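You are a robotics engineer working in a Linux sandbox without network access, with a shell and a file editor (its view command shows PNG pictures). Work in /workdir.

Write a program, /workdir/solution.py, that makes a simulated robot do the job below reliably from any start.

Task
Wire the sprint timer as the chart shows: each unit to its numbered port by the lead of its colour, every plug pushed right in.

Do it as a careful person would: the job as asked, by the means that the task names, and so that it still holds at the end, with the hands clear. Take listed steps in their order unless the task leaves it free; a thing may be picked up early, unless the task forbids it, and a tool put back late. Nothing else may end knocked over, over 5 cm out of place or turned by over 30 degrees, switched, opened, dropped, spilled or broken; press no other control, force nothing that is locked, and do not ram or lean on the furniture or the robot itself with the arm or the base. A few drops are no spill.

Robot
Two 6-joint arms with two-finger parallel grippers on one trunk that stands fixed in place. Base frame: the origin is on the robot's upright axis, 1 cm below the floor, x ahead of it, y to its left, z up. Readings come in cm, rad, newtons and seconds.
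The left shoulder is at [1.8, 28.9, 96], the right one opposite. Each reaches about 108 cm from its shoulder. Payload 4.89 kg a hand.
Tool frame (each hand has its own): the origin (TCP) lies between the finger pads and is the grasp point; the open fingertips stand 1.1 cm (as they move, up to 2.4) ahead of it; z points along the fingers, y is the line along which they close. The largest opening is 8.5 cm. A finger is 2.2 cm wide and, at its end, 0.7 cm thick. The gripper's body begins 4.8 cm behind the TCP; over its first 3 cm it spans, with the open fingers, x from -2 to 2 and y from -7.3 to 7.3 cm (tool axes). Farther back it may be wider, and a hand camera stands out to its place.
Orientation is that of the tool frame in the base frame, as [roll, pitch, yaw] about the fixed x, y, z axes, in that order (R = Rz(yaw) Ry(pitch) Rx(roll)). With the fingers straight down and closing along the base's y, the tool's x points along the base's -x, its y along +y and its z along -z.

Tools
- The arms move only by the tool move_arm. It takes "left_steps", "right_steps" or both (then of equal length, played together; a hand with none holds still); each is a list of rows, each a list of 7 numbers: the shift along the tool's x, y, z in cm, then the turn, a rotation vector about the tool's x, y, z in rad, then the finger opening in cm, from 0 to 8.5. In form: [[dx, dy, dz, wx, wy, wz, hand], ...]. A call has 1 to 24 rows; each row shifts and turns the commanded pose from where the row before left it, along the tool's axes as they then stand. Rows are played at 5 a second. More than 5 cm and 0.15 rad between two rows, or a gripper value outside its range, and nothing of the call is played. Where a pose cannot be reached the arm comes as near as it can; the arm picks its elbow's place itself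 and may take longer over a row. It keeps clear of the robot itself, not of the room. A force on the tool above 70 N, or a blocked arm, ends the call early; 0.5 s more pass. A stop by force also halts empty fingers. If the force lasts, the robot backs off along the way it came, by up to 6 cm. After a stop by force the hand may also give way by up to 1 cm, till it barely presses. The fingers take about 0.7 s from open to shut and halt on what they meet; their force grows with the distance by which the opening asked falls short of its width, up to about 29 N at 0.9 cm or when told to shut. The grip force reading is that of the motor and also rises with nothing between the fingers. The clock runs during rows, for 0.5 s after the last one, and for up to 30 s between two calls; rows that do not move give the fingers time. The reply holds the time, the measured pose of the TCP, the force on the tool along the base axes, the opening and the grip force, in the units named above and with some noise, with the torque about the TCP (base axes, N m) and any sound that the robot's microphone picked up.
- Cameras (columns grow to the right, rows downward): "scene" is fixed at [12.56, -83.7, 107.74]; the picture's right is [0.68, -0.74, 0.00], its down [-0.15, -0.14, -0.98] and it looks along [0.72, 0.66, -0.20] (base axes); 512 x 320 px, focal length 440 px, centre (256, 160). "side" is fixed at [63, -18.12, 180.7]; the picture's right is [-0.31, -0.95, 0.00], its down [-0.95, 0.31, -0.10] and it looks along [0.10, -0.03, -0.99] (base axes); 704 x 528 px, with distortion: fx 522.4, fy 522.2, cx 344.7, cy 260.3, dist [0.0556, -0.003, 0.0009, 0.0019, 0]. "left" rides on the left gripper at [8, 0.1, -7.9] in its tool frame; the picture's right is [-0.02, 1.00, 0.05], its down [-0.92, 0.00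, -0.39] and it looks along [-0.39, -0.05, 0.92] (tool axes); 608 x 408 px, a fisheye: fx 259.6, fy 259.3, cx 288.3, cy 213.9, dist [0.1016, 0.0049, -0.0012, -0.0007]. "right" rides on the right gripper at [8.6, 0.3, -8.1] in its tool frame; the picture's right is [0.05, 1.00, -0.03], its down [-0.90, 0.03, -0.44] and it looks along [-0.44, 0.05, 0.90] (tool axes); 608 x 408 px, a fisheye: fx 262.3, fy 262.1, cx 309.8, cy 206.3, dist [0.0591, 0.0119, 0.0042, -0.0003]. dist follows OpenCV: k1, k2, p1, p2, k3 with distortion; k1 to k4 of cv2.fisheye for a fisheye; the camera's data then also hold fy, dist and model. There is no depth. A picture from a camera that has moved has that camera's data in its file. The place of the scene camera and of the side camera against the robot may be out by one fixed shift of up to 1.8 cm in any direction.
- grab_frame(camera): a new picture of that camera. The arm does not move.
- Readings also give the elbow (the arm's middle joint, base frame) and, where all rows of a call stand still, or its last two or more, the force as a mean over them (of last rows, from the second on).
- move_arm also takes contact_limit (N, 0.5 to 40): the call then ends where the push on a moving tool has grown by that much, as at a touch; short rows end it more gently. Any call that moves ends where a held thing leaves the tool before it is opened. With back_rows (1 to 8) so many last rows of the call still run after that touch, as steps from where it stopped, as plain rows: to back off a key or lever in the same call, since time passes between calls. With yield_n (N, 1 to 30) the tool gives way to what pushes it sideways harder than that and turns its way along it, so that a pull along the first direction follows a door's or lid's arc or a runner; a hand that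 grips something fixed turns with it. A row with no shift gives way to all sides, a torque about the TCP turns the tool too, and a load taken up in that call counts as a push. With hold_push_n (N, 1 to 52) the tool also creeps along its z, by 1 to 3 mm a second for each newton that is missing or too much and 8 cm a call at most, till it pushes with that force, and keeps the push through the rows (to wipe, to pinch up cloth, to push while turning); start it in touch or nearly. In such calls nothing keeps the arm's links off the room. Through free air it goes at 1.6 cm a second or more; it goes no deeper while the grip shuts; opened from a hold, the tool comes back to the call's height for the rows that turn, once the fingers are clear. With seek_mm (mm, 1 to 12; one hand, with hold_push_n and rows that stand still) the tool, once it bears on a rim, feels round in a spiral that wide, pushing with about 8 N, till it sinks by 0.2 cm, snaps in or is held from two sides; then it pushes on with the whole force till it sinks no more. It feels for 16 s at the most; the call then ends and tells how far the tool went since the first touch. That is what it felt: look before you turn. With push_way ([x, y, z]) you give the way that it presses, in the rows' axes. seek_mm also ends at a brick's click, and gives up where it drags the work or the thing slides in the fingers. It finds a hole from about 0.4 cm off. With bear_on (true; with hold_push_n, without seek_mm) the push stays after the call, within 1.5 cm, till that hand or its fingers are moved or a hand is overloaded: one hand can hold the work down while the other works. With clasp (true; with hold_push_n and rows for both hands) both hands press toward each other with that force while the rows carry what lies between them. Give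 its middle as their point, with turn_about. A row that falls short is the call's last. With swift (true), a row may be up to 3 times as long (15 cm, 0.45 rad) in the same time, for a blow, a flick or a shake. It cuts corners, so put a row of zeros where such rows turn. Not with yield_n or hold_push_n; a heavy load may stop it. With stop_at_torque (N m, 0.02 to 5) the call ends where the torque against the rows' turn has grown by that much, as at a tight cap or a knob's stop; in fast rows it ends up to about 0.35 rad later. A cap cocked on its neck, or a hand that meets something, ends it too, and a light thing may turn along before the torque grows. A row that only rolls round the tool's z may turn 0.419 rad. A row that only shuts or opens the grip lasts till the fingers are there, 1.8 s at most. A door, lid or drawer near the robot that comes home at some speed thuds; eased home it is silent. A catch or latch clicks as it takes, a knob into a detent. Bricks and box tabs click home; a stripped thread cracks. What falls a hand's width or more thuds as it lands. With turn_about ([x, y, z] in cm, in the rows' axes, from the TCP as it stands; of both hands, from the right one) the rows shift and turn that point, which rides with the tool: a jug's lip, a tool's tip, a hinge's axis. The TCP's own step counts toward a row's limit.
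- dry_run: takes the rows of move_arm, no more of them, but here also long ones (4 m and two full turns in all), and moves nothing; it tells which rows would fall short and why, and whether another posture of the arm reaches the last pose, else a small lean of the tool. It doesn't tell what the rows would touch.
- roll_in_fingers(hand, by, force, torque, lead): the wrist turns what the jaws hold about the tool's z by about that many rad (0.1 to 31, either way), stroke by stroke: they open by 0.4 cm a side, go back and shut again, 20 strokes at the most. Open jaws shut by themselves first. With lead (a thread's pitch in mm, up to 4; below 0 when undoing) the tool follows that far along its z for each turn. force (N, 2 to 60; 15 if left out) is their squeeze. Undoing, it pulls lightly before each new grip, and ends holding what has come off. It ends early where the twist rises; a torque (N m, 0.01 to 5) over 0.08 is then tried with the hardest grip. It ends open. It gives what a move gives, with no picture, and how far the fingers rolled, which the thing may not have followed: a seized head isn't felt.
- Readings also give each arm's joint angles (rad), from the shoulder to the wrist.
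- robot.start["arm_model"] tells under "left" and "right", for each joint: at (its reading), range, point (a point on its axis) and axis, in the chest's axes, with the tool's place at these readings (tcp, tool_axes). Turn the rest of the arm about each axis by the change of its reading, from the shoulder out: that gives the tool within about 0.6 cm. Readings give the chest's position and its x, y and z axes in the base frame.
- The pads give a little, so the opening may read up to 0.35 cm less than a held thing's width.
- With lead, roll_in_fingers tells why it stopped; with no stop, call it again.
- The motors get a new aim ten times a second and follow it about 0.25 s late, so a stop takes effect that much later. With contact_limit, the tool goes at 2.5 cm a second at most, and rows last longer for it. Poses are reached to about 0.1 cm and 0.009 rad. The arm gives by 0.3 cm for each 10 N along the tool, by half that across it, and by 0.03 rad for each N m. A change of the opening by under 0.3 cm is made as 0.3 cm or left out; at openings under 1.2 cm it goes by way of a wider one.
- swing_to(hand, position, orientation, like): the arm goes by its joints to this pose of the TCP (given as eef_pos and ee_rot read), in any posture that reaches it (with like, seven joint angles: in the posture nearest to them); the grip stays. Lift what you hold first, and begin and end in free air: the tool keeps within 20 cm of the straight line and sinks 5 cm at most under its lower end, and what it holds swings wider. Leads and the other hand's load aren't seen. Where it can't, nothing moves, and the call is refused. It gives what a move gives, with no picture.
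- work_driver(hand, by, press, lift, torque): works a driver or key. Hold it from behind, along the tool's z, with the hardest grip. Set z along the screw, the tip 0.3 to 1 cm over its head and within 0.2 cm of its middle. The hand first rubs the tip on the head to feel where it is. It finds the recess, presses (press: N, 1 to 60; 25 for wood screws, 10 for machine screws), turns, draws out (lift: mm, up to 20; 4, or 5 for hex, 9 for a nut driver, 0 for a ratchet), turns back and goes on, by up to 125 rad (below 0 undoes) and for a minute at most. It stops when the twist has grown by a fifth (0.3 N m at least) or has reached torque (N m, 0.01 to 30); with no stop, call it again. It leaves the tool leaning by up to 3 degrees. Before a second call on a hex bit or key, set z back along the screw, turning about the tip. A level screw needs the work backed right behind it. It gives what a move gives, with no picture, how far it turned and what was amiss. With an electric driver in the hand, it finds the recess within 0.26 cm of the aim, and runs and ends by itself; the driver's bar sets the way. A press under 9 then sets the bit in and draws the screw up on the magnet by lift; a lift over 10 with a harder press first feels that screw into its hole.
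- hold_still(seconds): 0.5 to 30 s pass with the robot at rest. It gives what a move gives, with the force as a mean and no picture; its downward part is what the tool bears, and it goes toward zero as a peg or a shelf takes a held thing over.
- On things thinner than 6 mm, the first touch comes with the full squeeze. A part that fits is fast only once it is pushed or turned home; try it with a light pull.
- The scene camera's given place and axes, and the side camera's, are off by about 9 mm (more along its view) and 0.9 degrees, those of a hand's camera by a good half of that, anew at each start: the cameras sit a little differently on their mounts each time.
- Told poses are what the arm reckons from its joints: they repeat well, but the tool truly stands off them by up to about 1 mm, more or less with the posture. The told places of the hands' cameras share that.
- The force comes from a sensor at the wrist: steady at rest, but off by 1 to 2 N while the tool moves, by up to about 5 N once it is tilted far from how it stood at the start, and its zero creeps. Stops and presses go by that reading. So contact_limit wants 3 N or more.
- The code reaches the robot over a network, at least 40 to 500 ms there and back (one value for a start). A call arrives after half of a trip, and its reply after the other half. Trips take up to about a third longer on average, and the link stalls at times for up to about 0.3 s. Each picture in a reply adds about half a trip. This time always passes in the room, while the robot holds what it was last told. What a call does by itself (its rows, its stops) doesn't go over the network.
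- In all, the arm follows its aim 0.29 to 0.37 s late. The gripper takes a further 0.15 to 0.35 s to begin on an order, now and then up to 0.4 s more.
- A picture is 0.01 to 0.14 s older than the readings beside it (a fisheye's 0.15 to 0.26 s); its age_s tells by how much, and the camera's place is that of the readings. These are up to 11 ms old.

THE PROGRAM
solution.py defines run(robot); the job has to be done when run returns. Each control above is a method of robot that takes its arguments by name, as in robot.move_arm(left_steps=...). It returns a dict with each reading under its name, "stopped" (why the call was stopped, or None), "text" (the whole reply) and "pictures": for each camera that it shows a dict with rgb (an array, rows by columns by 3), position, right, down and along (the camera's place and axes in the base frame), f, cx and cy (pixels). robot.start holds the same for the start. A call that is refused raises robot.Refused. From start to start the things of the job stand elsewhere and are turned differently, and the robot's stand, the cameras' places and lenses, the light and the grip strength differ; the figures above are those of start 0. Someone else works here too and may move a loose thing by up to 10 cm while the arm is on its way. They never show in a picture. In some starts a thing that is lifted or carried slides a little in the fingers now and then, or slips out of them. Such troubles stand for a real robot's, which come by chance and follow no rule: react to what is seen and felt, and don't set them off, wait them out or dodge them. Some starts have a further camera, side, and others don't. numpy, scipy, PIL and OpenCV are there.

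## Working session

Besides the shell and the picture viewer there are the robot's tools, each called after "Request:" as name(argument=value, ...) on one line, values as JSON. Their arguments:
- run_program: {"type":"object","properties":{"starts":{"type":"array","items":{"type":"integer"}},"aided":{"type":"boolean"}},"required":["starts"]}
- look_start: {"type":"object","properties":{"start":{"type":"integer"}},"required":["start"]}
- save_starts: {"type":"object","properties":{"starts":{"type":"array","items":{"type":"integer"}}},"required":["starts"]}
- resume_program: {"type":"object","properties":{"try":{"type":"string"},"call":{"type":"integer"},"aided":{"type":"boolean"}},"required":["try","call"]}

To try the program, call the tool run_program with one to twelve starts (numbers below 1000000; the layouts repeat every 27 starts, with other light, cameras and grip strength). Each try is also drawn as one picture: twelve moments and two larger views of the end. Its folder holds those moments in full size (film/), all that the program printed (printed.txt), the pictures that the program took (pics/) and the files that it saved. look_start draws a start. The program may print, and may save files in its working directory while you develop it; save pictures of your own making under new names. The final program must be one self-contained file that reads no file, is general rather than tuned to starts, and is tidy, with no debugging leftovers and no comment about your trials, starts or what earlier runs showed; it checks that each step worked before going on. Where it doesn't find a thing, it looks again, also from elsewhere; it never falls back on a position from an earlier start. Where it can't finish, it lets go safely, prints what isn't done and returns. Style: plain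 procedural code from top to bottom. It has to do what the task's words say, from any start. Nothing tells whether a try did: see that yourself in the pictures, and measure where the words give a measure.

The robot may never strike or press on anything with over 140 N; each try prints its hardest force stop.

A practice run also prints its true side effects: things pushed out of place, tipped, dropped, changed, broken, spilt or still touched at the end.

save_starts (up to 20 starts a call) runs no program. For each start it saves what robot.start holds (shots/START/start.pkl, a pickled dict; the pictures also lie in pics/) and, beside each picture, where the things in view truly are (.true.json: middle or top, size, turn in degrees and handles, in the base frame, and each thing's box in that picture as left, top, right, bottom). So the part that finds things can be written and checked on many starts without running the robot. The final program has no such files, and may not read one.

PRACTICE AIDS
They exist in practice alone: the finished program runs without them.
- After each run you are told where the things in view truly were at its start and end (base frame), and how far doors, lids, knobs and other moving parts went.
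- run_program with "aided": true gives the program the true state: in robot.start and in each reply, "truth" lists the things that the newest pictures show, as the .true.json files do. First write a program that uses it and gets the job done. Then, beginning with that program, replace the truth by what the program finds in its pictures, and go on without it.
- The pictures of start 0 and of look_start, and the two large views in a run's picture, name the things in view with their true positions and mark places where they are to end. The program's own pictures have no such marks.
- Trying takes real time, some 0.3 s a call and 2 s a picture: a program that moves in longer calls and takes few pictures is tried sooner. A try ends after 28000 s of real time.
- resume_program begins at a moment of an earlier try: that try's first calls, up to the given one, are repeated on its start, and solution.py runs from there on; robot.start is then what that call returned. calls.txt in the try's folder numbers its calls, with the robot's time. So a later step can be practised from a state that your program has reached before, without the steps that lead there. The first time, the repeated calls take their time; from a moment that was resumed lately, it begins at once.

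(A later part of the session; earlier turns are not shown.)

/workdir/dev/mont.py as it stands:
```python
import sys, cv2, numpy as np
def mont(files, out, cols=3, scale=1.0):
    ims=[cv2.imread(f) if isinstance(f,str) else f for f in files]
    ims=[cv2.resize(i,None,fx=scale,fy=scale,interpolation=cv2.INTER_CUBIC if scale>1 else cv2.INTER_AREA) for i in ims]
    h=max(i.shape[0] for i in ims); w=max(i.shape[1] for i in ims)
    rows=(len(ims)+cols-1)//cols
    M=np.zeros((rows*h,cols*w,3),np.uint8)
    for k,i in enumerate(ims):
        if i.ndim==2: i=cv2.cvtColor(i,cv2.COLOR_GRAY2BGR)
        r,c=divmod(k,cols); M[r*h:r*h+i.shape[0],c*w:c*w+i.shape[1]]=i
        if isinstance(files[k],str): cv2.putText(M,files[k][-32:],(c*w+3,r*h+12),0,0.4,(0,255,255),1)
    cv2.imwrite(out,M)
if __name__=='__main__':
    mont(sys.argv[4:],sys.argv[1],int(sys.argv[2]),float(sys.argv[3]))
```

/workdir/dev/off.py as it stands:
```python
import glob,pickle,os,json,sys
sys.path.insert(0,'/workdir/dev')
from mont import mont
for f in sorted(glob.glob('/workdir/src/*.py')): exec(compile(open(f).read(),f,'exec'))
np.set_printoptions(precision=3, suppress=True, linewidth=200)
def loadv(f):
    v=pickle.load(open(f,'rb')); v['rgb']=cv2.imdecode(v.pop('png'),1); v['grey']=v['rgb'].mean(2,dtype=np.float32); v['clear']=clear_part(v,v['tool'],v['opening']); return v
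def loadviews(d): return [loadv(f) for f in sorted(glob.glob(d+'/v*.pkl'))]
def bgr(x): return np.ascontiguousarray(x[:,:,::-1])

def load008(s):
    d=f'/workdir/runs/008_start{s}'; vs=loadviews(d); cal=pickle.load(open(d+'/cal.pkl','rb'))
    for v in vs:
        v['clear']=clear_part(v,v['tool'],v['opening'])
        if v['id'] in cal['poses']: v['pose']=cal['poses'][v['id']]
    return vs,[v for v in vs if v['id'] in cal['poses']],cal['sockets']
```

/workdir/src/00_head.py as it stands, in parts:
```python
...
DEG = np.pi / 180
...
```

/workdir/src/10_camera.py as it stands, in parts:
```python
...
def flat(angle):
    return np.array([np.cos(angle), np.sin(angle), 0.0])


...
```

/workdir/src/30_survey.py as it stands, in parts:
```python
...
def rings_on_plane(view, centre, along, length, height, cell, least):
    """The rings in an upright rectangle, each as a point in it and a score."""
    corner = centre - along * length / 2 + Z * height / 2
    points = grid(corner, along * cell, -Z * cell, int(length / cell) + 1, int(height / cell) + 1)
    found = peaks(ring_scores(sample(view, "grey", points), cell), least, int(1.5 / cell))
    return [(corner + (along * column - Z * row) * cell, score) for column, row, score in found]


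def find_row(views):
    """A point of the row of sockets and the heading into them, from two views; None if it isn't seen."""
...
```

```bash
cd /workdir && cat src/60_grip.py src/70_wire.py
```

```text
# ---------------------------------------------------------------- taking a plug

def plug_frame(place, heading):
    return frame(Rotation.from_rotvec(heading * Z).as_matrix(), place)


@functools.cache
def gripper_points(opening):
    parts = np.array(list(itertools.product(np.linspace(0, 1, 5), repeat=3)))
    return np.concatenate([box[0] + parts * (box[7] - box[0]) for box in gripper_boxes(opening)])


def collides(job, pose, opening):
    """Whether the gripper would meet the timer, the units or the plugs that are in them."""
    x, y, z = apply(pose, gripper_points(opening)).T
    hits = (np.abs(y) < ROW_END + 0.5) & ((x > -0.1) & (z < ROW_HEIGHT + 0.4) | (x > 1.5) & (z < ROW_TOP))
    for index in job["plugged"]:
        hits |= (x > -4.2) & (np.abs(y - job["sockets"][index, 1]) < 1.0) & (z < SOCKET_HEIGHT + 1.0)
    return hits.any()


def grasp_pose(place, heading, tilt, lean, clearance):
    """The pose with the fingers either side of a place and their lowest corner just off the table."""
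    pose = hand_pose(place, heading, tilt, lean)
    tips = apply(pose, list(itertools.product((-1.1, 1.1), (-1.35, 1.35), [FINGERTIP])))
    return shifted(pose, pose[:3, 2] * (clearance - tips[:, 2].min()) / pose[2, 2])


def clutter(table, plug):
    """The places, along and aside from a plug, where something else lies or where nothing was seen."""
    points = table["points"]
    local = apply(np.linalg.inv(plug_frame(plug["place"], plug["heading"])), points)
    along, aside = local[..., 0], np.abs(local[..., 1])
    own = (aside < 1.05) & (along < 2.0)
    taken = np.zeros(along.shape, bool)
    for colour, layer in table["layers"].items():
        mine = own & (colour == plug["colour"])
        mine |= (aside < 0.6) & (np.abs(along - 3.1) < 1.8) & (colour in ("white", plug["colour"]))
        taken |= ndimage.binary_opening((layer > 0.5) & ~mine, np.ones((3, 3)))
    for other in table["plugs"]:
        if other is not plug and other["score"] > 0.7:
            pin = apply(np.linalg.inv(plug_frame(other["place"], other["heading"])), points)
            taken |= (np.abs(pin[..., 0] - 3.0) < 1.6) & (np.abs(pin[..., 1]) < 0.5)
            taken |= (np.abs(pin[..., 0]) < 1.8) & (np.abs(pin[..., 1]) < 1.1)
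    return local[taken & (np.abs(along) < 7) & (aside < 4)][:, :2]


def socket_pose(job, index, held, gap):
    """The tool's pose that has a held plug in line with a socket, so far short of home."""
    return frame(np.eye(3), job["sockets"][index] - (BARREL_END + gap) * X) @ np.linalg.inv(held)


def held_plug(pose, place):
    """How a level plug sits in the tool once the fingers have closed on it and centred it."""
    along = unit(np.cross(Y, pose[2, :3]))
    return frame(np.array([along, Y, np.cross(along, Y)]).T, apply(np.linalg.inv(pose), place) * [1, 0, 1])


def earlier_grips(job, thing):
    """The places along a plug or cord at which it was gripped before without leaving this spot."""
    return [offset for colour, place, offset in job["grips"]
            if colour == thing["colour"] and np.linalg.norm(place - thing["place"]) < 2.5]


def grip_options(job, table, thing, offsets):
    """Ways to grip a plug or a cord, cheapest first. A firm one is good for plugging in."""
    spots, options = clutter(table, thing), []
    allowance = 0.06 + 0.3 * max(0, job["setbacks"][thing["colour"]] - 2)
    for offset, narrow in itertools.product(offsets, (0.0, 0.8)):
        opening = GRIP_OPENING - narrow - 0.7 * (offset in OTHER_GRIPS)
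        covered = ((np.abs(spots[:, 0] - offset) < 1.25) & (np.abs(spots[:, 1]) < opening / 2 + 0.85)).sum() * CELL ** 2
        across = spots[np.abs(spots[:, 1]) < 1.1, 0]
        ahead, behind = (((across > back) & (across < front)).sum() > 8 for back, front in ((offset, PIN_END), (-2.0, offset)))
        draw = 5.0 if behind and offset > BARREL_END else -4.0 * ahead
        repeats = sum(abs(offset - earlier) < 1.5 for earlier in earlier_grips(job, thing))
        base = 20 * covered + 0.5 * narrow + 0.6 * abs(offset - offsets[0]) + 2 * (offset < -2) + 6 * repeats
        for tilt, lean, turn in itertools.product(GRIP_TILTS, GRIP_LEANS, GRIP_TURNS):
            if abs(lean) > 22 and (tilt or offset not in BARREL_GRIPS):
                continue
            firm = offset in BARREL_GRIPS and covered < allowance and tilt > 0 and tilt + 1.3 * abs(lean) < 32
            options.append({"cost": base + 10 * (not firm) + abs(tilt - 12 * firm) / 16 + (lean / 12) ** 2 + abs(turn) / 4,
                            "firm": firm, "offset": offset, "opening": opening, "angles": (turn, tilt, lean), "draw": draw,
                            "clearance": max(0.0, 0.2 + 0.25 * (offset in BARREL_GRIPS and covered > 0.06) - 0.01 * abs(lean))})
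    return sorted(options, key=lambda option: option["cost"])


def plan_grip(job, table, thing, hands, index=None):
    """The best way to grip a plug that is to go into a socket, or else a cord; None if there is none."""
    best, reaches = None, {}
    for option in grip_options(job, table, thing, (0.0,) if index is None else BARREL_GRIPS + OTHER_GRIPS):
        if best and best["cost"] <= option["cost"]:
            break
        turn, tilt, lean = np.array(option["angles"]) * DEG
        pose = grasp_pose(thing["place"] + option["offset"] * flat(thing["heading"]), thing["heading"] + turn,
                          tilt, lean, option["clearance"])
        if any(collides(job, each, option["opening"]) for each in (pose, backed_off(pose))):
            continue
        for hand in hands:
            if (hand, option["angles"]) not in reaches:
                reaches[hand, option["angles"]] = solve_arm(job, hand, pose) is not None
            if reaches[hand, option["angles"]]:
                home = option["firm"] and solve_arm(job, hand, socket_pose(job, index, held_plug(pose, thing["place"]), -1.5)) is not None
                cost = option["cost"] + 11 * (option["firm"] and not home)
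                if best is None or cost < best["cost"]:
                    best = dict(option, hand=hand, pose=pose, firm=home, cost=cost, thing=thing, index=index)
    return best


def hands_for(job, place):
    """Both hands, first the one on whose side a place lies."""
    return HANDS if apply(np.linalg.inv(job["to_bench"]["left"]), place)[1] > 0 else HANDS[::-1]


def backed_off(pose):
    return shifted(pose, -3 * pose[:3, 2])


def let_go(job, hand, opening=GRIP_OPENING):
    grip(job, hand, opening)
    clear = backed_off(job["aim"][hand])
    move(job, hand, clear, raised(clear, TRAVEL_HEIGHT), step=1.5)


def take(job, hand, pose, opening):
    """Come down to a pose and close. Gives the width held, or zero if the way was blocked."""
    job["opening"][hand] = opening
    if not travel(job, hand, backed_off(pose)):
        return 0.0
    settle(job, hand, backed_off(pose))
    move(job, hand, pose, step=0.4, contact_limit=6)
    return grip(job, hand, 0.0) if miss(job, hand, pose) < 0.8 else 0.0


def can_plug_from(job, index, place, heading):
    """Whether one hand could both take a plug that lay so and push it into the socket."""
    poses = [grasp_pose(place, heading, tilt * DEG, 0.0, 0.2) for tilt in GRIP_TILTS[:2]]
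    return any(solve_arm(job, hand, socket_pose(job, index, held_plug(pose, place), -1.5)) is not None
               and solve_arm(job, hand, pose) is not None for hand in HANDS for pose in poses)


def free_place(job, table, plan, held):
    """The tool's pose that lays a held plug down nearby, clear of other leads and with its cord trailing."""
    plug, socket = plan["thing"], job["sockets"][plan["index"]]
    others = np.max([layer for colour, layer in table["layers"].items() if colour != plug["colour"]], axis=0) > 0.5
    own = (table["layers"][plug["colour"]] > 0.5) & (np.linalg.norm(table["points"] - plug["place"], axis=2) > 5)
    room = ndimage.distance_transform_edt(table["table"] & ~others & ~own)[::15, ::15].ravel() * CELL
    places = table["points"][::15, ::15].reshape(-1, 3)
    trail = places - plug["place"] + 8 * flat(plug["heading"])
    headings = np.arctan2(trail[:, 1], trail[:, 0])
    cost = (np.maximum(0, 4.5 - room) ** 2 + 0.2 * np.abs(np.linalg.norm(places - plug["place"], axis=1) - 8)
            + 1.5 * np.abs(wrap(headings - plug["heading"])) + 2 * np.maximum(0, np.abs(headings) - 2.2)
            + np.maximum(0, np.abs(places[:, 0] - TABLE_EDGE / 2 + 1) - 7) + 0.05 * np.abs(places[:, 1] - socket[1])
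            + 2 * np.maximum(0, 10 - np.linalg.norm(trail, axis=1)))
    for colour, place, _ in job["grips"]:
        cost += 3 * (colour == plug["colour"]) * (np.linalg.norm(places - place, axis=1) < 4)
    for index, colour in job["plugged"].items():
        cost += (colour == plug["colour"]) * np.maximum(0, np.linalg.norm(places - job["sockets"][index], axis=1) - 0.85 * CORD_LENGTH)
    for handy in (True, False):
        for best in np.argsort(cost)[:400]:
            pose = plug_frame(places[best] + 0.2 * Z, headings[best]) @ np.linalg.inv(held)
            if (not collides(job, pose, GRIP_OPENING) and solve_arm(job, plan["hand"], pose) is not None
                    and (not handy or can_plug_from(job, plan["index"], places[best] - 3 * flat(headings[best]), headings[best]))):
                return pose
    return plan["pose"]


def pull_limit(job, colour):
    return PULL_LIMIT + job["setbacks"][colour] / 2


def draw_out(job, plan):
    """Slide the held plug lengthwise from under what lies across it."""
    hand = plan["hand"]
    for part in (1.0, 0.6):
        pose = shifted(job["aim"][hand], part * plan["draw"] * flat(plan["thing"]["heading"]) + 0.7 * Z)
        if plan["draw"] and not collides(job, pose, 2 * BARREL_RADIUS) and solve_arm(job, hand, pose) is not None:
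            move(job, hand, shifted(job["aim"][hand], 0.5 * Z), pose, contact_limit=PULL_LIMIT)
            return


def set_down(job, hand, height):
    """Lower the hand to a height, as far as there is room, and let go."""
    pose = job["aim"][hand]
    while pose[2, 3] > height + 0.4 and not collides(job, shifted(pose, -0.4 * Z), GRIP_OPENING):
        pose = shifted(pose, -0.4 * Z)
    if pose is not job["aim"][hand]:
        move(job, hand, pose, contact_limit=5)
    let_go(job, hand)


def lay_down(job, table, plan, held):
    """Put the held plug where it can be gripped well."""
    hand, pose = plan["hand"], free_place(job, table, plan, held)
    for height in (pose[2, 3] + 2.5, CARRY_HEIGHT):
        way = way_over(job, hand, pose, height)
        if not any(collides(job, each, 2 * BARREL_RADIUS) for each in way):
            break
    move(job, hand, *way, contact_limit=pull_limit(job, plan["thing"]["colour"]))
    set_down(job, hand, pose[2, 3])


def best_cord_grip(job, table, spots, hands, distance):
    """The plan for the best grip on a cord, near a distance along it; None if there is none."""
    best = None
    for spot in sorted(spots, key=lambda spot: abs(spot["distance"] - distance)):
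        extra = 0.6 * abs(spot["distance"] - distance)
        if best and best["cost"] < extra + 10:
            break
        plan = plan_grip(job, table, spot, hands or hands_for(job, spot["place"]))
        if plan:
            plan["cost"] += extra + abs(spot["heading"])
            best = plan if best is None or plan["cost"] < best["cost"] else best
    return best


def pull_cord(job, table, colour, plug):
    """Bring out by its cord a plug that can't be gripped, or else one that is hidden or hangs off the table."""
    anchors = [job["sockets"][index] * Y + BARREL_RADIUS * Z for index, name in job["plugged"].items() if name == colour]
    spots = []
    if plug:
        spots = follow_cord(table, colour, plug["place"] + SLEEVE_END * flat(plug["heading"]), plug["heading"] + np.pi, 22, 0.3)
    elif anchors:
        spots = [spot for spot in follow_cord(table, colour, anchors[0] - 2 * X, np.pi, 54, 3.0) if spot["distance"] > 15]
    plan = best_cord_grip(job, table, spots, None, 3 if plug else 48)
    if plan is None:
        return False
    hand, spot = plan["hand"], plan["thing"]
    job["grips"].append((colour, spot["place"], 0.0))
    near = close_look(job, hand, spot)
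    if near:
        spots = follow_cord(near, colour, spot["place"] - 3 * flat(spot["heading"]), spot["heading"], 7, 1.2)
        plan = best_cord_grip(job, near, spots, [hand], 3) or plan
    if take(job, hand, plan["pose"], plan["opening"]) > 0.1:
        start = plan["pose"][:3, 3]
        if plug:
            end = start + 9 * unit(spot["place"] - plug["place"])
            end[0] = np.clip(end[0], TABLE_EDGE + 6, -14 - spot["distance"] / 2)
            places = [start + Z, end + Z]
        else:
            side = np.sign(anchors[0][1]) * (-1) ** (job["setbacks"][colour] // 2)
            places = [start + 4 * Z, anchors[0] + [-6.0, 0.0, 25.0], anchors[0] + [-9.0, 20 * side, CARRY_HEIGHT]]
        for place in places:
            move(job, hand, within_reach(job, hand, frame(plan["pose"][:3, :3], place)), contact_limit=pull_limit(job, colour))
    set_down(job, hand, plan["pose"][2, 3] + 0.5)
    return True


# ---------------------------------------------------------------- plugging in

def holds_barrel(job, hand):
    return 1.2 < reading(job, hand, "grip_width") < 1.6


def see_held(job, plan, held):
    """Look at the held plug over and before its socket. Gives how it sits in the fingers, or None."""
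    hand, colour, views = plan["hand"], plan["thing"]["colour"], []
    pose = socket_pose(job, plan["index"], held, 5.5)
    for way in (way_over(job, hand, raised(pose, CARRY_HEIGHT + 2), CARRY_HEIGHT, lateness=2), [pose]):
        if not (move(job, hand, *way, contact_limit=pull_limit(job, colour)) and holds_barrel(job, hand)):
            return None
        views.append(look(job, hand))
    for middle, spans, least in (((0.0, 0.3, 0.0), (1.2, 1.0, 0.4), 0.72), ((0.0, 0.0, 0.0), (1.2, 0.0, 0.0), 0.35)):
        slip, support = fit_barrel(job, views, [view["tool"] @ held for view in views], colour, middle, spans)
        if support > least:
            pose = socket_pose(job, plan["index"], held @ slip, 1.2)
            return None if collides(job, pose, 2 * BARREL_RADIUS) or solve_arm(job, hand, pose) is None else held @ slip
    return None


def enter(job, hand, home):
    """Put the pin into the socket's mouth, feeling round for it if it meets the rim. True if it went in."""
    move(job, hand, shifted(home, -3.7 * X), step=0.5)
    settle(job, hand, shifted(home, -3.7 * X))
    if not move(job, hand, shifted(home, -2.2 * X), step=0.12, contact_limit=6):
        touch = measured(job, hand)
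        move(job, hand, *[job["aim"][hand]] * 3, hold_push_n=20, seek_mm=7, push_way=touch[0, :3].tolist())
        if measured(job, hand)[0, 3] < min(touch[0, 3] + 0.6, home[0, 3] - 2.0):
            move(job, hand, shifted(job["aim"][hand], -2 * X), step=0.5)
            return False
    return holds_barrel(job, hand)


def push_home(job, hand, depth):
    """Push the tool on to a depth, and past it while the arm gives, till the plug snaps in."""
    start, snaps, push = job["aim"][hand], job["snaps"], 0.0
    for beyond in np.arange(-0.3, 2.5, 0.3):
        if not move(job, hand, shifted(start, max(0.0, depth + beyond - start[0, 3]) * X), step=0.25, pressing=True):
            return
        push = max(0.0, -force(job, hand)[0])
        if job["snaps"] > snaps or push > PUSH_LIMIT or measured(job, hand)[0, 3] > depth + 0.35:
            break
    move(job, hand, shifted(job["aim"][hand], -ARM_GIVE * push * X), pressing=True)


def socket_gap(job, hand, index):
    """How far the plug in a socket stands short of home, as the camera sees it; None if there is none."""
    park(job, OTHER[hand])
    job["opening"][hand] = WIDE_OPEN
    for back, tilt in ((3.0, 20), (1.0, 10)):
        go_near(job, hand, job["sockets"][index] * Y + [-back, 0.0, CARRY_HEIGHT + 1], 0, tilt)
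        home = plug_frame(job["sockets"][index] - BARREL_END * X, 0.0)
        slip, support = fit_barrel(job, [look(job, hand)], [home], job["plugged"][index], (-1.2, 0.0, 0.0), (1.6, 0.05, 0.01))
        if support > 0.62:
            return -slip[0, 3]
    return None


def seating_grip(job, index, offset):
    """The hand that grips the plug in a socket at a place along it, and its pose with the plug at home."""
    socket = job["sockets"][index]
    drop = (socket[2] - BARREL_RADIUS) * Z
    grips = [(hand, shifted(grasp_pose(socket + (offset - BARREL_END) * X - drop, 0.0, tilt * DEG, 0.0, 0.0), drop))
             for tilt in GRIP_TILTS[:3] for hand in hands_for(job, socket)]
    return next((each for each in grips if solve_arm(job, each[0], shifted(each[1], 1.5 * X)) is not None), grips[0])


def seat(job, index):
    """Look at the plug in a socket; if it isn't home, grip it anew and push it in."""
    gap = socket_gap(job, seating_grip(job, index, 0.0)[0], index)
    for offset in SEATING_GRIPS:
        if gap is None or gap < HOME_GAP and index in job["home"]:
            break
        (hand, home), snaps = seating_grip(job, index, offset), job["snaps"]
        if take(job, hand, shifted(home, -max(gap, 0.0) * X), GRIP_OPENING) > 0.2:
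            push_home(job, hand, home[0, 3] + 0.3)
        let_go(job, hand)
        job["home"] = job["home"] | {index} if job["snaps"] > snaps else job["home"] - {index}
        gap = socket_gap(job, hand, index)
    job["home"] = job["home"] | {index} if gap is not None and gap < HOME_GAP else job["home"] - {index}
    if gap is None:
        del job["plugged"][index]


def plug_in(job, plan, held):
    """Carry the held plug to its socket, push it in and let go. False if it didn't get in."""
    hand, index = plan["hand"], plan["index"]
    for _ in range(2):
        seen = see_held(job, plan, held)
        if seen is None:
            return False
        home, snaps = socket_pose(job, index, seen, 0.0), job["snaps"]
        if enter(job, hand, home):
            if job["snaps"] == snaps:
                push_home(job, hand, home[0, 3])
            let_go(job, hand)
            job["plugged"][index] = plan["thing"]["colour"]
            if job["snaps"] > snaps:
                job["home"].add(index)
            else:
                seat(job, index)
            return True
    return False


def wire_one(job, table, plan):
    """Look at a plug from close by, then plug it in or lay it where it can be gripped better."""
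    hand, plug, its_turn = plan["hand"], plan["thing"], not plan.get("early")
    near = close_look(job, hand, plug)
    seen = [each for each in (near["plugs"] if near else [])
            if each["colour"] == plug["colour"] and each["score"] > 0.65 and np.linalg.norm(each["place"] - plug["place"]) < 3.5]
    seen.sort(key=lambda each: np.linalg.norm(each["place"] - plug["place"]) - 5 * each["score"])
    plan = plan_grip(job, near, seen[0], [hand], plan["index"]) if seen else None
    if plan is None:
        job["grips"] += [(plug["colour"], plug["place"], offset) for offset in BARREL_GRIPS]
        return
    job["grips"].append((plug["colour"], plug["place"], plan["offset"]))
    if take(job, hand, plan["pose"], plan["opening"]) < 0.2:
        let_go(job, hand, plan["opening"])
        return
    held = held_plug(measured(job, hand), plan["thing"]["place"])
    draw_out(job, plan)
    if its_turn and plan["firm"] and holds_barrel(job, hand) and plug_in(job, plan, held):
        return
    if reading(job, hand, "grip_width") > 0.2:
        lay_down(job, table, plan, held)
    else:
        let_go(job, hand)


# ---------------------------------------------------------------- the order of the work

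def free_plugs(job, table, colour):
    count = 2 - list(job["plugged"].values()).count(colour)
    return [plug for plug in table["plugs"] if plug["colour"] == colour][:count]


def lead_points(table, colour):
    """Points all along a lead, without specks that only look like it."""
    labels = ndimage.label((table["layers"][colour] > 0.3) & table["table"] & (table["points"][..., 0] > TABLE_EDGE))[0]
    return table["points"][(labels > 0) & (np.bincount(labels.ravel())[labels] > 200)][::10]


def next_lead(job, table, wiring, colours):
    """The lead to begin with so that the least is buried under finished leads or dragged along."""
    cords = {colour: lead_points(table, colour) for colour in colours}
    harm = {}
    for first, later in itertools.permutations(colours, 2):
        ends = job["sockets"][wiring[first]] * Y - 4 * X
        tip = ends.mean(0) - X * np.sqrt(max(1.0, CORD_LENGTH ** 2 - np.ptp(ends[:, 1]) ** 2)) / 2
        loop = np.concatenate([np.linspace(end, tip, 20) for end in ends])
        harm[first, later] = sum(np.exp(-cdist([plug["place"]], loop).min() ** 2 / 25) * np.interp(plug["place"][0], (-12, -3), (1, 4))
                                 for plug in free_plugs(job, table, later))
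        harm[first, later] += sum((cdist([plug["place"]], cords[later]) < 2).any() for plug in free_plugs(job, table, first))
        harm[first, later] += np.interp(cords[later][:, 0].min(initial=0.0) - TABLE_EDGE, (1, 6), (4, 0))
        if (cdist(cords[first], cords[later]) < 0.8).any():
            harm[first, later] += np.linalg.norm(cords[first].mean(0) - loop.mean(0)) / 4
    return min(itertools.permutations(colours), key=lambda order: sum(harm[pair] for pair in itertools.combinations(order, 2)))[0]


def shuts_in(job, index, plug):
    """Whether a plug in this socket would stand over a lying plug."""
    return np.linalg.norm((plug["place"] - job["sockets"][index] + 2 * X)[:2]) < 6


def clear_way(job, table, wiring, colour):
    """The plan to move away another lead's plug that this lead would shut in, if there is one."""
    for other in [name for name in wiring if name != colour and job["setbacks"][name] < 3]:
        for plug in sorted(free_plugs(job, table, other), key=lambda plug: -plug["place"][0]):
            if plug["score"] > 0.8 and any(shuts_in(job, index, plug) for index in wiring[colour] if index not in job["plugged"]):
                plan = plan_grip(job, table, plug, hands_for(job, plug["place"]), wiring[other][1])
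                if plan:
                    return dict(plan, early=True)
    return None


def choose_plug(job, table, colour, pair):
    """The plan for the plug of this lead that goes next, and into which socket; None if none can be gripped."""
    free = sorted(index for index in pair if index not in job["plugged"])
    plugs = free_plugs(job, table, colour)
    plugs.sort(key=lambda plug, left=sum(flat(each["heading"] + np.pi / 2) for each in plugs): plug["place"] @ left)
    plans = []
    for (side, plug), (end, index) in itertools.product(enumerate(plugs), enumerate(free)):
        plan = len(earlier_grips(job, plug)) < 4 and plan_grip(job, table, plug, hands_for(job, (plug["place"] + job["sockets"][index]) / 2), index)
        if plan and plan["cost"] < 30 + 4 * job["setbacks"][colour]:
            far_out = np.mean([each["place"][0] for each in plugs]) < 0.4 * TABLE_EDGE
            shut_in = any(shuts_in(job, index, each) for each in plugs if each is not plug)
            plan["cost"] += 3 * (side != end) + 5 * ((index == pair[0]) != far_out) + 6 * shut_in
            plan["cost"] -= 30 * min(plug["score"], 0.85) + 5 * max(0.0, plug["place"][0] + 9)
            plans.append(plan)
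    return min(plans, key=lambda plan: plan["cost"], default=None)


def wire_leads(job, wiring):
    """Work on one lead after the other; a stubborn one is put off, and given up in the end."""
    colour = None
    while True:
        rounds = {name: job["setbacks"][name] // PATIENCE for name, pair in wiring.items() if not set(pair) <= set(job["plugged"])}
        if not rounds or min(rounds.values()) >= ROUNDS:
            return
        due = [name for name in rounds if rounds[name] == min(rounds.values())]
        table = overview(job, 0)
        if colour not in due:
            colour = next_lead(job, table, wiring, due)
        for variant in (1, 2):
            if not free_plugs(job, table, colour):
                table = overview(job, variant)
        count = len(job["plugged"])
        plan = clear_way(job, table, wiring, colour) or choose_plug(job, table, colour, wiring[colour])
        if plan:
            wire_one(job, table, plan)
            job["setbacks"][plan["thing"]["colour"]] += len(job["plugged"]) == count
        else:
            stuck = [plug for plug in free_plugs(job, table, colour) if plug["score"] > 0.7]
            job["setbacks"][colour] += 1 if pull_cord(job, table, colour, stuck[0] if stuck else None) else 3


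def wire_timer(job):
    """Do the job. Gives what is left undone."""
    job["sockets"], views = survey(job)
    if job["sockets"] is None:
        return ["everything, as the row of sockets was not found"]
    wiring = read_chart(job, views, job["sockets"])
    if wiring is None:
        return ["everything, as the chart could not be read"]
    for _ in range(ROUNDS):
        wire_leads(job, wiring)
        plugged = sorted(job["plugged"])
        for index in plugged:
            seat(job, index)
        if job["home"] == set(plugged):
            break
    return [f"the {colour} lead at its {end}" for colour, pair in wiring.items()
            for end, index in zip(("unit", "port"), pair) if index not in job["home"]]


def run(robot):
    job = begin(robot)
    try:
        undone = wire_timer(job)
    except robot.Refused as refusal:
        undone = [f"{2 * LEADS - len(job['home'])} plugs, as the robot refused a call: {refusal}"]
    print("Not done: " + "; ".join(undone) if undone else "All plugs are home.")
    for hand in HANDS:
        if job["opening"][hand] < GRIP_OPENING:
            set_down(job, hand, FINGERTIP + 1)
        park(job, hand)
```

```bash
cd /workdir && ls runs/011_start6; head -30 runs/011_start6/log.txt | cut -c1-200; cat dev/t8.py dev/ed.py | head -60
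```

```text
calls.txt
film
film.png
log.txt
pics
printed.txt
solution.py
v001.pkl
v002.pkl
v003.pkl
v004.pkl
v005.pkl
v006.pkl
v007.pkl
v008.pkl
v009.pkl
v010.pkl
v011.pkl
v012.pkl
v013.pkl
v014.pkl
v015.pkl
v016.pkl
v017.pkl
v018.pkl
v019.pkl
v020.pkl
v021.pkl
v022.pkl
v023.pkl
v024.pkl
v025.pkl
v026.pkl
   mv l ok travel  miss=0.06 t=2.7 p=[-3.05, 16.04, 20.0] a=[0.1, 39.8, 0.1] F=[0.7, -1.2, -2.9] w=8.5 g=0.1  
   mv r ok travel  miss=0.03 t=5.1 p=[-3.0, -16.01, 20.0] a=[-0.0, 40.1, 0.1] F=[-0.9, 0.2, -0.1] w=8.5 g=0.0  
   look 1 left find_bench 6.3
   look 2 right find_bench 7.5
   mv r ok travel  miss=0.17 t=11.8 p=[-20.07, -52.07, 30.14] a=[-0.1, -0.2, 0.0] F=[0.2, 0.6, 0.4] w=8.5 g=0.1  
   mv l ok travel  miss=0.05 t=13.8 p=[-6.04, 28.02, 12.02] a=[0.1, 34.9, -0.1] F=[-0.2, -0.7, -2.1] w=8.5 g=0.0  
   look 3 left survey 14.9
   mv l ok travel  miss=0.08 t=17.4 p=[-10.01, 18.03, 9.93] a=[0.2, -0.1, -0.0] F=[-0.5, 0.2, 0.2] w=8.5 g=0.0  
   look 4 left survey 18.4
   mv l ok travel  miss=0.08 t=21.5 p=[-12.05, 14.02, 11.94] a=[-55.0, 10.0, -0.1] F=[0.3, 0.1, -1.4] w=8.5 g=0.2  
   look 5 left survey 22.6
   mv l ok travel  miss=0.07 t=26.9 p=[-12.01, 8.06, 11.97] a=[54.9, 9.9, -0.0] F=[-0.2, -0.1, -0.1] w=8.5 g=0.1  
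   look 6 left survey 28.0
   mv l ok travel  miss=0.08 t=31.0 p=[-6.05, 6.06, 12.0] a=[0.0, 35.0, 0.2] F=[-0.1, -0.9, -2.0] w=8.5 g=0.0  
   look 7 left survey 32.0
   mv l ok travel  miss=0.09 t=33.7 p=[-12.07, 2.03, 15.03] a=[-0.0, 50.1, 0.1] F=[0.7, -1.5, -2.6] w=8.5 g=0.0  
   look 8 left survey 34.8
   mv l ok travel  miss=0.08 t=38.5 p=[-19.95, 52.07, 30.0] a=[0.0, 0.1, 0.1] F=[-0.1, 0.1, -0.1] w=8.5 g=0.1  
   mv r ok travel  miss=0.17 t=41.5 p=[-6.02, -28.1, 12.14] a=[-0.2, 34.9, 0.2] F=[-0.7, 1.1, -0.2] w=8.5 g=0.1  
   look 9 right survey 42.5
   mv r ok travel  miss=0.12 t=45.1 p=[-9.99, -18.11, 10.04] a=[-0.3, 0.1, 0.2] F=[0.0, 0.0, 0.4] w=8.5 g=0.1  
   look 10 right survey 46.1
   mv r ok travel  miss=0.11 t=49.2 p=[-12.05, -14.1, 12.01] a=[55.0, 10.0, -0.3] F=[0.3, 0.4, 0.3] w=8.5 g=0.0  
   look 11 right survey 50.3
   mv r ok travel  miss=0.12 t=54.6 p=[-12.02, -8.09, 12.08] a=[-55.1, 10.0, 0.1] F=[-0.4, 0.1, 0.4] w=8.5 g=0.2  
   look 12 right survey 55.7
   mv r ok travel  miss=0.09 t=58.6 p=[-5.99, -6.09, 12.0] a=[-0.0, 35.1, 0.1] F=[-0.5, 0.9, 0.3] w=8.5 g=0.1  
   look 13 right survey 59.6
   mv r ok travel  miss=0.17 t=61.3 p=[-11.99, -2.16, 15.06] a=[0.1, 49.9, -0.2] F=[-0.4, 0.7, -0.2] w=8.5 g=0.0  
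   look 14 right survey 62.4
# offline check of the planning on saved overviews
from off import *
import time
class R: pass
def jobof(run,vid):
    d='/workdir/runs/'+run; l,r=loadv(f'{d}/v{vid:03d}.pkl'),loadv(f'{d}/v{vid+1:03d}.pkl'); s=int(run.split('start')[1])
    rb=R(); rb.start=pickle.load(open(f'../shots/{s if os.path.exists(f"../shots/{s}") else s%27}/start.pkl','rb')); job=begin(rb)
    job.update({k:v for k,v in l['job'].items() if not (k=='setbacks' and isinstance(v,list))})
    return job,scan(job,[l,r],np.array([0.0,62.0,BARREL_RADIUS]),1240,400)
W={'red':[10,8],'green':[11,7],'orange':[0,6],'yellow':[9,5],'blue':[1,4],'white':[2,3]}
def pl(p): return f"{p['colour']}({p['place'][0]:.0f},{p['place'][1]:.0f},{p['heading']/DEG:.0f})s{p.get('score',0):.2f}"
def pt(plan): return plan and f"{pl(plan['thing'])}>{plan['index']} {plan['hand'][0]} {plan['firm']} c{plan['cost']:.0f} o{plan['offset']} {plan['angles']} d{plan['draw']:.0f}"
if __name__=='__main__':
  for run,vid in (('009_start2',17),('009_start9',17),('009_start16',17),('009_start23',17),('009_start2',37),('009_start2',94)):
    t=time.time(); job,table=jobof(run,vid); print(run,vid,' '.join(pl(p) for p in table['plugs']))
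    cs=[c for c in W if not set(W[c])<=set(job['plugged'])]; order=[]; rest=list(cs)
    while rest: c=next_lead(job,table,W,rest); order.append(c); rest.remove(c)
    for c in order:
        plan=choose_plug(job,table,c,W[c]); print('  ',c,pt(plan),len(cord_spots(table,c)),round(time.time()-t,1))
        if plan and not plan['firm']: p=free_place(job,table,plan,held_plug(plan['pose'],plan['thing']['place'])); print('     lay',p[:3,3],hand_angles(p)/DEG)
        if not plan: a=job['sockets'][W[c][1]]; print('     cord',pt(best_cord_grip(job,table,c,None,lambda place: place[0]-0.5*np.linalg.norm(place-a))))
def sub(p,*pairs):
    p='/workdir/'+p; s=open(p).read()
    for a,b in pairs:
        if isinstance(a,tuple):
            i=s.index(a[0]); j=s.index(a[1],i) if a[1] else len(s); s=s[:i]+b+s[j:]
        else:
            assert s.count(a)==1,(p,a,s.count(a)); s=s.replace(a,b)
    open(p,'w').write(s)
```

```bash
cd /workdir/dev && cat > t11.py <<'E'
from off import *
import copy
d='/workdir/runs/'+sys.argv[1]
vs=[loadv(f'{d}/v{i:03d}.pkl') for i in range(1,27)]
fb=[v for v in vs if v['by']=='find_bench'][-2:]
sv=[v for v in vs if v['by']=='survey'][:12]
row=find_row(fb); print('row',row[0],row[1]/DEG)
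point,along=row[0],flat(row[1]+np.pi/2)
for v in fb: print(np.sort([(r-point)@along for r,_ in rings_on_plane(v,point,along,130,5,0.1,0.55)]))
print(sv[0]['to_bench'])
for v in sv:
    print(v['id'],v['hand'],[f"{p[1]:.1f},{p[2]:.1f}" for p,s in sorted(rings_on_plane(v,4*Z,-Y,100,10,0.1,0.7),key=lambda r:r[0][1])])
E
python t11.py 011_start6; python t11.py 011_start5; cat ../shots/6/pics/*left.true.json | head -c 1500
```

```text
row [20.442  2.749  2.548] 14.0
[-36.138 -26.791 -24.07  -17.413  -9.995  -5.621  -1.251   0.903   3.139   7.54   11.935  19.458  29.031  38.635]
[-36.304 -26.933 -17.553 -10.139  -5.791  -1.442   2.902   7.26   11.612  19.03   28.434  37.875]
[[  0.97    0.242   0.    -83.784]
 [ -0.242   0.97    0.     -6.481]
 [  0.      0.      1.    -73.538]
 [  0.      0.      0.      1.   ]]
3 left ['0.2,4.2', '4.5,4.2', '8.9,4.1', '13.2,4.1', '20.7,4.0', '30.2,4.0', '39.8,3.9']
4 left ['-8.5,4.3', '-4.2,4.2', '0.1,4.2', '13.2,4.0', '20.7,4.0', '40.1,3.8']
5 left ['-25.3,4.1', '-16.0,4.0', '-8.6,4.0', '-4.2,3.9', '0.2,3.9', '4.6,3.9', '9.0,3.9', '13.4,3.9', '21.0,3.8', '30.7,3.8']
6 left ['-8.5,4.6', '-4.3,4.5', '0.0,4.5', '4.3,4.4', '12.9,4.3', '20.4,4.2', '29.9,4.1', '39.3,4.0']
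7 left ['-16.0,4.3', '-8.6,4.2', '-4.3,4.1', '0.0,4.1', '4.4,4.1', '8.8,4.0', '13.2,4.0', '20.7,3.9', '30.3,3.9', '40.0,3.8']
8 left ['-34.7,4.3', '-25.4,4.2', '-16.1,4.1', '-8.7,4.1', '-4.3,4.1', '0.0,4.0', '4.4,4.0', '8.8,4.0', '13.1,3.9', '20.7,3.9', '30.2,3.8', '39.8,3.8']
9 right ['-35.0,4.4', '-25.8,4.4', '-16.7,4.4', '-9.4,4.4', '-5.2,4.4', '-0.9,4.4', '3.4,4.4', '7.6,4.4']
10 right ['-34.9,4.4', '-25.6,4.4', '-16.4,4.4', '-4.7,4.3', '-0.4,4.3', '3.9,4.3', '8.2,4.3', '12.5,4.2', '19.8,4.2']
11 right ['-25.4,4.5', '-16.3,4.6', '-9.1,4.6', '-4.9,4.6', '-0.6,4.6', '3.6,4.6', '7.9,4.6', '12.1,4.6', '19.3,4.7']
12 right ['-35.2,4.2', '-25.7,4.2', '-16.3,4.1', '-8.8,4.0', '-4.4,4.0', '-0.0,4.0', '4.4,4.0', '8.7,4.0']
13 right ['-25.2,4.3', '-16.0,4.3', '-8.7,4.3', '-4.4,4.3', '-0.1,4.3', '4.2,4.3', '8.5,4.3', '12.7,4.3', '20.1,4.3', '29.4,4.3']
14 right ['-34.5,4.3', '-25.2,4.3', '-16.0,4.3', '-8.6,4.3', '-4.3,4.3', '-0.0,4.3', '4.3,4.3', '8.6,4.3', '12.9,4.3', '20.3,4.3', '29.6,4.4', '39.0,4.4']
row [17.833 -3.039  3.76 ] 5.0
[-35.966 -27.252 -18.464 -11.421  -7.293  -3.122   1.078   5.306   9.548  16.839  26.179  35.644]
[-36.326 -27.544 -18.666 -11.58   -7.403  -3.195   1.038   5.296   9.567  16.909  26.303  35.804]
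[[  0.996   0.087   0.    -83.612]
 [ -0.087   0.996   0.      1.229]
 [  0.      0.      1.    -73.63 ]
 [  0.      0.      0.      1.   ]]
3 left ['-5.3,3.8', '-1.3,3.9', '2.7,3.9', '6.7,3.9', '10.8,3.9', '17.9,3.9', '27.0,3.9', '36.3,3.9']
4 left ['-10.4,4.0', '-6.4,4.0', '-2.3,4.0', '1.9,3.9', '10.2,3.9', '17.4,3.9', '36.1,3.8']
5 left ['-27.0,3.8', '-18.2,3.8', '-11.1,3.7', '-6.9,3.7', '-2.7,3.7', '1.6,3.7', '5.8,3.6', '17.6,3.6', '27.1,3.5']
6 left ['-10.6,4.6', '-6.6,4.6', '-2.5,4.5', '1.5,4.5', '5.6,4.5', '9.7,4.5', '16.8,4.4', '25.9,4.3', '35.1,4.3']
7 left ['-26.1,4.1', '-17.6,4.1', '-10.8,4.1', '-6.7,4.1', '-2.7,4.1', '1.5,4.1', '5.6,4.1', '9.8,4.1', '17.1,4.1', '26.5,4.1']
8 left ['-35.5,4.1', '-26.9,4.1', '-18.2,4.1', '-11.2,4.1', '-7.1,4.1', '-2.9,4.1', '1.2,4.1', '5.5,4.1', '9.7,4.1', '17.1,4.1', '26.6,4.1', '36.1,4.1']
9 right ['-36.1,4.6', '-27.8,4.5', '-19.2,4.4', '-12.4,4.3', '-8.3,4.3', '-4.1,4.2', '0.0,4.2']
10 right ['-35.2,4.5', '-18.2,4.2', '-11.3,4.1', '-3.0,3.9', '1.2,3.9', '5.4,3.8', '9.7,3.7']
11 right ['-27.1,4.1', '-18.2,3.9', '-6.8,3.7', '-2.4,3.6', '1.9,3.6', '6.3,3.5', '10.7,3.4', '18.4,3.3', '28.3,3.1', '38.4,2.9']
12 right ['-33.5,4.8', '-25.4,4.7', '-17.1,4.5', '-6.5,4.4', '-2.5,4.3', '1.5,4.3', '5.6,4.2']
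13 right ['-33.6,4.7', '-25.4,4.5', '-17.1,4.4', '-10.3,4.3', '-6.3,4.3', '-2.3,4.2', '1.8,4.2', '5.9,4.1', '10.0,4.1', '17.2,4.0']
14 right ['-34.1,4.5', '-25.7,4.4', '-17.1,4.4', '-10.2,4.3', '-6.1,4.2', '-2.0,4.2', '2.1,4.2', '6.3,4.1', '10.5,4.1', '17.7,4.0', '27.0,3.9']
{"time_s": 0.0, "things": [{"name": "green lead", "centre": [60.2, -6.6, 74.1], "corners": [[57.3, 7.6, 74.5], [59.7, -19.2, 74.0], [62.7, -18.9, 74.0], [60.4, 7.0, 74.5]], "top_z": 74.5, "box": [-10, 151, 64, 183]}, {"name": "green plug", "centre": [57.0, 10.9, 74.5], "size": [1.4, 1.4, 7.0], "yaw": 5.0, "tilt": 90, "foot_top_z": [73.7, 75.2], "box": [61, 148, 89, 159]}, {"name": "green plug", "centre": [60.3, 10.3, 74.5], "size": [1.4, 1.4, 7.0], "yaw": 1.0, "tilt": 90, "foot_top_z": [73.8, 75.2], "box": [61, 165, 90, 175]}, {"name": "red lead", "centre": [57.0, 52.6, 74.1], "corners": [[52.8, 64.2, 74.0], [57.9, 38.4, 74.5], [61.9, 39.3, 74.5], [56.0, 65.0, 74.0]], "top_z": 74.5, "box": [214, 141, 384, 188]}, {"name": "red plug", "centre": [58.6, 35.2, 74.5], "size": [1.4, 1.4, 7.0], "yaw": -168.0, "tilt": 90, "foot_top_z": [73.8, 75.2], "box": [175, 160, 215, 172]}, {"name": "red plug", "centre": [62.6, 36.1, 74.5], "size": [1.4, 1.4, 7.0], "yaw": -168.0, "tilt": 90, "foot_top_z": [73.8, 75.2], "box": [182, 183, 221, 195]}, {"name": "yellow lead", "centre": [48.1, 48.5, 74.1], "corners": [[44.0, 60.4, 74.0], [48.8, 34.4, 74.5], [52.8, 35.2, 74.5], [47.2, 60.8, 74.0]], "top_z": 74.5, "box": [187, 81, 371, 132]}, {"name": "yellow plug", "centre": [49.5, 31.2, 74.5], "size": [1.4, 1.4, 7.0], "yaw": -169.0, "tilt": 90, "foot_top_z": [73.8, 75.2], "box": [148, 100, 190, 115]}, {"name": "yellow plug", "centre": [53.4, 32.0, 74.5], "size": [1.4, 1.4, 7.0], "yaw": -169.0, "tilt":
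```

```bash
cd /workdir/dev && cat > t12.py <<'E'
from off import *
for d in sorted(glob.glob('/workdir/runs/0*')):
    if int(os.path.basename(d)[:3])<8: continue
    try: fb=[loadv(f'{d}/v{i:03d}.pkl') for i in (1,2)]
    except Exception as e: print(d,e); continue
    row=find_row(fb)
    if row is None: print(d,'none'); continue
    point,along=row[0],flat(row[1]+np.pi/2)
    print(d[-12:],point,row[1]/DEG)
    for v in fb: print('   ',' '.join(f"{(r-point)@along:.1f}:{s*100:.0f}" for r,s in sorted(rings_on_plane(v,point,along,130,5,0.1,0.5),key=lambda r:r[0]@along)))
E
python t12.py
```

```text
s/008_start0 [17.363 -4.889  3.375] -12.0
    -25.4:93 -17.6:96 -13.0:95 -8.5:95 -4.0:97 0.5:97 4.9:94 12.5:94 22.1:94 31.5:92
    -46.9:50 -46.0:52 -45.8:93 -42.8:60 -35.6:94 -25.5:92 -17.7:96 -13.2:94 -8.6:96 -4.1:95 0.4:91 4.8:93 12.3:92 21.7:87 31.0:82
/008_start16 [16.025  8.065  3.433] 14.0
    -38.3:84 -28.8:89 -19.2:91 -11.7:92 -7.3:94 -3.0:94 1.4:95 5.8:95 10.1:95 17.5:93 26.8:92 36.1:93 42.1:52
    -39.1:90 -29.3:95 -19.6:95 -12.0:93 -7.5:94 -3.1:95 1.3:94 5.7:94 10.1:92 17.5:89 26.8:89 36.0:83
/008_start20 [17.276 -3.049  3.63 ] -14.0
    -25.0:91 -17.5:91 -13.1:91 -8.7:92 -4.3:92 0.1:93 4.5:93 12.0:92 21.6:91 31.1:92
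    -44.1:92 -34.5:95 -25.0:94 -17.5:95 -13.1:95 -8.6:93 -4.2:95 0.2:94 4.7:93 12.2:91 21.8:87 31.3:85
/008_start22 [15.232 -8.635  3.509] -10.0
    -37.1:87 -27.8:90 -18.4:90 -11.0:93 -6.7:93 -4.6:56 -2.4:93 2.0:95 6.3:94 10.7:95 18.1:93 22.4:53 27.5:94 37.0:92
    -37.2:92 -27.8:91 -18.4:91 -11.0:93 -6.7:94 -2.4:93 2.0:95 6.3:95 10.7:92 18.0:92 27.4:90 36.7:86
/008_start23 [19.099 -4.659  3.776] 10.0
    -40.4:67 -30.6:72 -21.0:78 -13.2:84 -8.7:87 -4.1:90 0.4:91 5.0:91 9.6:93 17.4:91 27.3:92 37.2:93
    -49.6:52 -42.3:86 -31.9:89 -21.5:89 -13.4:94 -8.7:96 -4.0:97 0.7:96 5.4:95 10.0:97 17.9:91 27.8:89 37.6:89
s/008_start4 [19.117 -2.787  3.6  ] 13.0
    -38.0:78 -28.4:84 -18.9:88 -11.4:89 -7.0:91 -2.7:90 1.7:94 6.1:92 10.4:95 17.8:94 27.1:93 36.4:93
    -37.6:94 -28.1:93 -18.7:96 -11.3:93 -6.9:95 -2.6:96 1.7:95 6.1:95 10.4:93 17.7:94 26.9:91 36.2:91
s/008_start9 [18.958 -2.575  2.721] -1.0
    -37.0:76 -27.4:80 -17.8:86 -10.3:85 -5.9:85 -1.6:87 2.8:89 7.1:90 11.4:90 18.6:93 27.8:92 36.8:93 42.9:53
    -37.1:91 -27.4:93 -17.8:93 -10.3:92 -5.9:92 -1.6:89 2.8:90 7.1:90 11.4:88 18.7:87 27.8:81 36.8:80
/009_start16 [16.062  7.914  3.45 ] 14.0
    -38.2:85 -28.6:89 -19.1:91 -11.6:92 -7.2:94 -2.8:95 1.6:93 5.9:95 10.3:94 17.7:92 27.0:93 36.3:92 42.2:52
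    -39.0:91 -29.2:92 -19.4:95 -11.8:95 -7.4:94 -2.9:93 1.5:94 5.9:94 10.2:92 17.6:89 26.9:88 36.1:84
s/009_start2 [16.56   1.416  3.128] -2.0
    -33.7:60 -24.7:89 -17.3:90 -12.9:91 -8.5:93 -4.1:92 0.4:93 4.8:94 12.5:91 22.3:92 32.3:89
    -51.4:51 -42.9:92 -33.9:92 -24.7:95 -17.4:93 -13.0:93 -8.7:95 -4.3:94 0.2:93 4.6:94 12.3:90 22.0:87 32.0:84
/009_start23 [19.09  -4.606  3.832] 10.0
    -40.5:73 -30.8:74 -21.0:78 -13.3:83 -8.7:88 -4.2:90 0.4:92 5.0:92 9.5:93 17.3:91 27.2:91 37.2:93
    -49.4:54 -42.4:84 -31.9:88 -21.6:91 -13.5:95 -8.8:94 -4.0:94 0.7:94 5.3:95 10.0:95 17.9:89 27.8:89 37.6:89
s/009_start9 [18.956 -2.686  2.712] -1.0
    -36.9:75 -27.3:80 -17.7:86 -10.2:85 -5.8:85 -1.4:87 2.9:89 7.2:90 11.5:89 18.8:93 27.9:92 36.9:92 43.0:54
    -37.0:92 -27.3:93 -17.7:92 -10.2:91 -5.8:92 -1.4:90 2.9:91 7.2:90 11.5:87 18.8:88 27.9:81 36.9:80
s/010_start0 [17.363 -4.887  3.375] -12.0
    -25.4:93 -17.6:96 -13.0:95 -8.5:95 -4.0:97 0.5:97 4.9:94 12.5:94 22.1:94 31.5:92
    -46.0:52 -45.8:93 -42.8:60 -35.6:94 -25.6:92 -17.7:96 -13.2:94 -8.6:96 -4.1:94 0.4:91 4.8:93 12.3:91 21.7:88 31.0:83
s/010_start1 [19.007 -1.962  3.732] -12.0
    -34.8:64 -25.0:88 -17.2:88 -12.7:88 -8.2:89 -3.7:91 0.8:90 5.2:91 12.7:91 22.0:92 31.3:89 41.0:52
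    -47.2:81 -36.3:87 -25.7:88 -17.5:93 -12.7:93 -8.1:95 -3.5:94 1.1:93 5.5:91 13.1:90 22.3:88 31.4:82 37.2:54
s/010_start2 [16.557  1.351  3.108] -2.0
    -24.6:89 -17.2:91 -12.8:90 -8.4:93 -4.0:93 0.4:93 4.9:95 12.6:90 22.4:92 32.3:89
    -42.8:92 -33.8:94 -24.6:94 -17.3:95 -13.0:92 -8.6:95 -4.2:94 0.2:96 4.7:94 12.3:91 22.1:90 32.0:84 51.6:50
/010_start20 [17.321 -2.865  3.627] -14.0
    -25.2:93 -17.7:91 -13.3:91 -8.9:93 -4.5:93 -0.1:93 4.3:94 11.8:93 21.4:92 30.9:93
    -44.2:94 -34.7:94 -25.2:94 -17.6:94 -13.2:96 -8.8:96 -4.4:95 0.1:94 4.5:92 12.1:92 21.6:88 31.2:82
/010_start22 [15.263 -8.459  3.525] -10.0
    -37.3:86 -28.0:90 -18.6:92 -11.2:93 -6.9:93 -4.8:54 -2.5:92 1.8:95 6.2:94 10.5:94 17.9:92 22.3:52 27.4:93 36.8:92 43.8:50
    -37.4:93 -28.0:92 -18.6:94 -11.2:95 -6.9:95 -2.5:93 1.8:95 6.1:94 10.5:93 17.9:91 27.2:90 36.5:85
s/010_start4 [19.114 -2.775  3.634] 13.0
    -38.0:79 -28.4:85 -18.9:89 -11.5:89 -7.1:93 -2.7:90 1.7:94 6.0:93 10.4:94 17.8:92 27.1:94 36.4:91
    -37.6:93 -28.1:92 -18.7:95 -11.2:93 -6.9:94 -2.6:95 1.8:94 6.1:95 10.4:93 17.7:93 27.0:93 36.2:92
/011_start27 [13.813 -4.535  3.478] -14.0
    -31.7:92 -22.4:94 -15.1:94 -10.7:96 -6.4:95 -2.0:96 2.4:96 6.8:96 14.4:91 24.0:92 33.7:94
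    -39.4:92 -30.6:91 -21.7:92 -14.5:91 -10.3:94 -6.0:91 -1.8:90 2.6:93 6.9:90 14.5:88 24.1:80 33.9:78 52.3:50
s/011_start3 [15.925 -2.414  3.211] -2.0
    -38.1:80 -28.3:83 -18.5:92 -10.8:91 -6.3:92 -1.8:93 2.7:94 7.1:93 11.6:93 19.1:94 28.6:93 38.0:93
    -37.6:92 -28.0:93 -18.4:91 -10.9:95 -6.5:93 -2.1:94 2.3:94 6.8:93 11.1:93 18.6:93 28.0:87 37.4:85
/011_start31 [20.773 -3.291  4.322] 13.0
    -54.0:60 -35.9:66 -25.9:70 -16.1:78 -8.3:82 -3.8:86 0.8:84 5.3:89 9.8:91 14.3:92 22.0:90 26.7:52 31.6:92 41.2:91
    -35.7:90 -25.8:92 -16.0:93 -8.2:93 -3.7:94 0.8:93 5.4:93 9.9:93 14.4:91 22.1:90 31.8:91
/011_start49 [12.687  6.591  3.512] -9.0
    -31.7:91 -21.9:91 -14.2:93 -9.8:94 -5.3:94 -0.9:96 3.5:95 7.9:95 15.3:94 24.6:92 33.9:92 62.7:51
    -41.8:94 -32.0:91 -22.2:92 -14.5:95 -10.0:93 -5.5:91 -1.0:89 3.4:87 7.9:84 15.4:78 24.8:71 34.4:71 42.4:54
s/011_start5 [17.833 -3.039  3.76 ] 5.0
    -36.0:84 -33.5:50 -27.3:88 -18.5:91 -11.4:89 -7.3:89 -3.1:91 1.1:92 5.3:93 9.5:92 16.8:91 26.2:93 35.6:90
    -36.3:92 -27.5:91 -18.7:92 -11.6:92 -7.4:91 -3.2:93 1.0:91 5.3:95 9.6:92 16.9:93 26.3:93 35.8:89
s/011_start6 [20.442  2.749  2.548] 14.0
    -36.1:82 -26.8:87 -24.1:57 -17.4:91 -10.0:91 -5.6:92 -1.3:92 0.9:62 3.1:93 7.5:94 11.9:93 19.5:92 29.0:92 38.6:93
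    -36.3:90 -26.9:91 -17.6:92 -10.1:91 -5.8:90 -1.4:90 2.9:91 7.3:89 11.6:88 19.0:91 28.4:88 37.9:84
```

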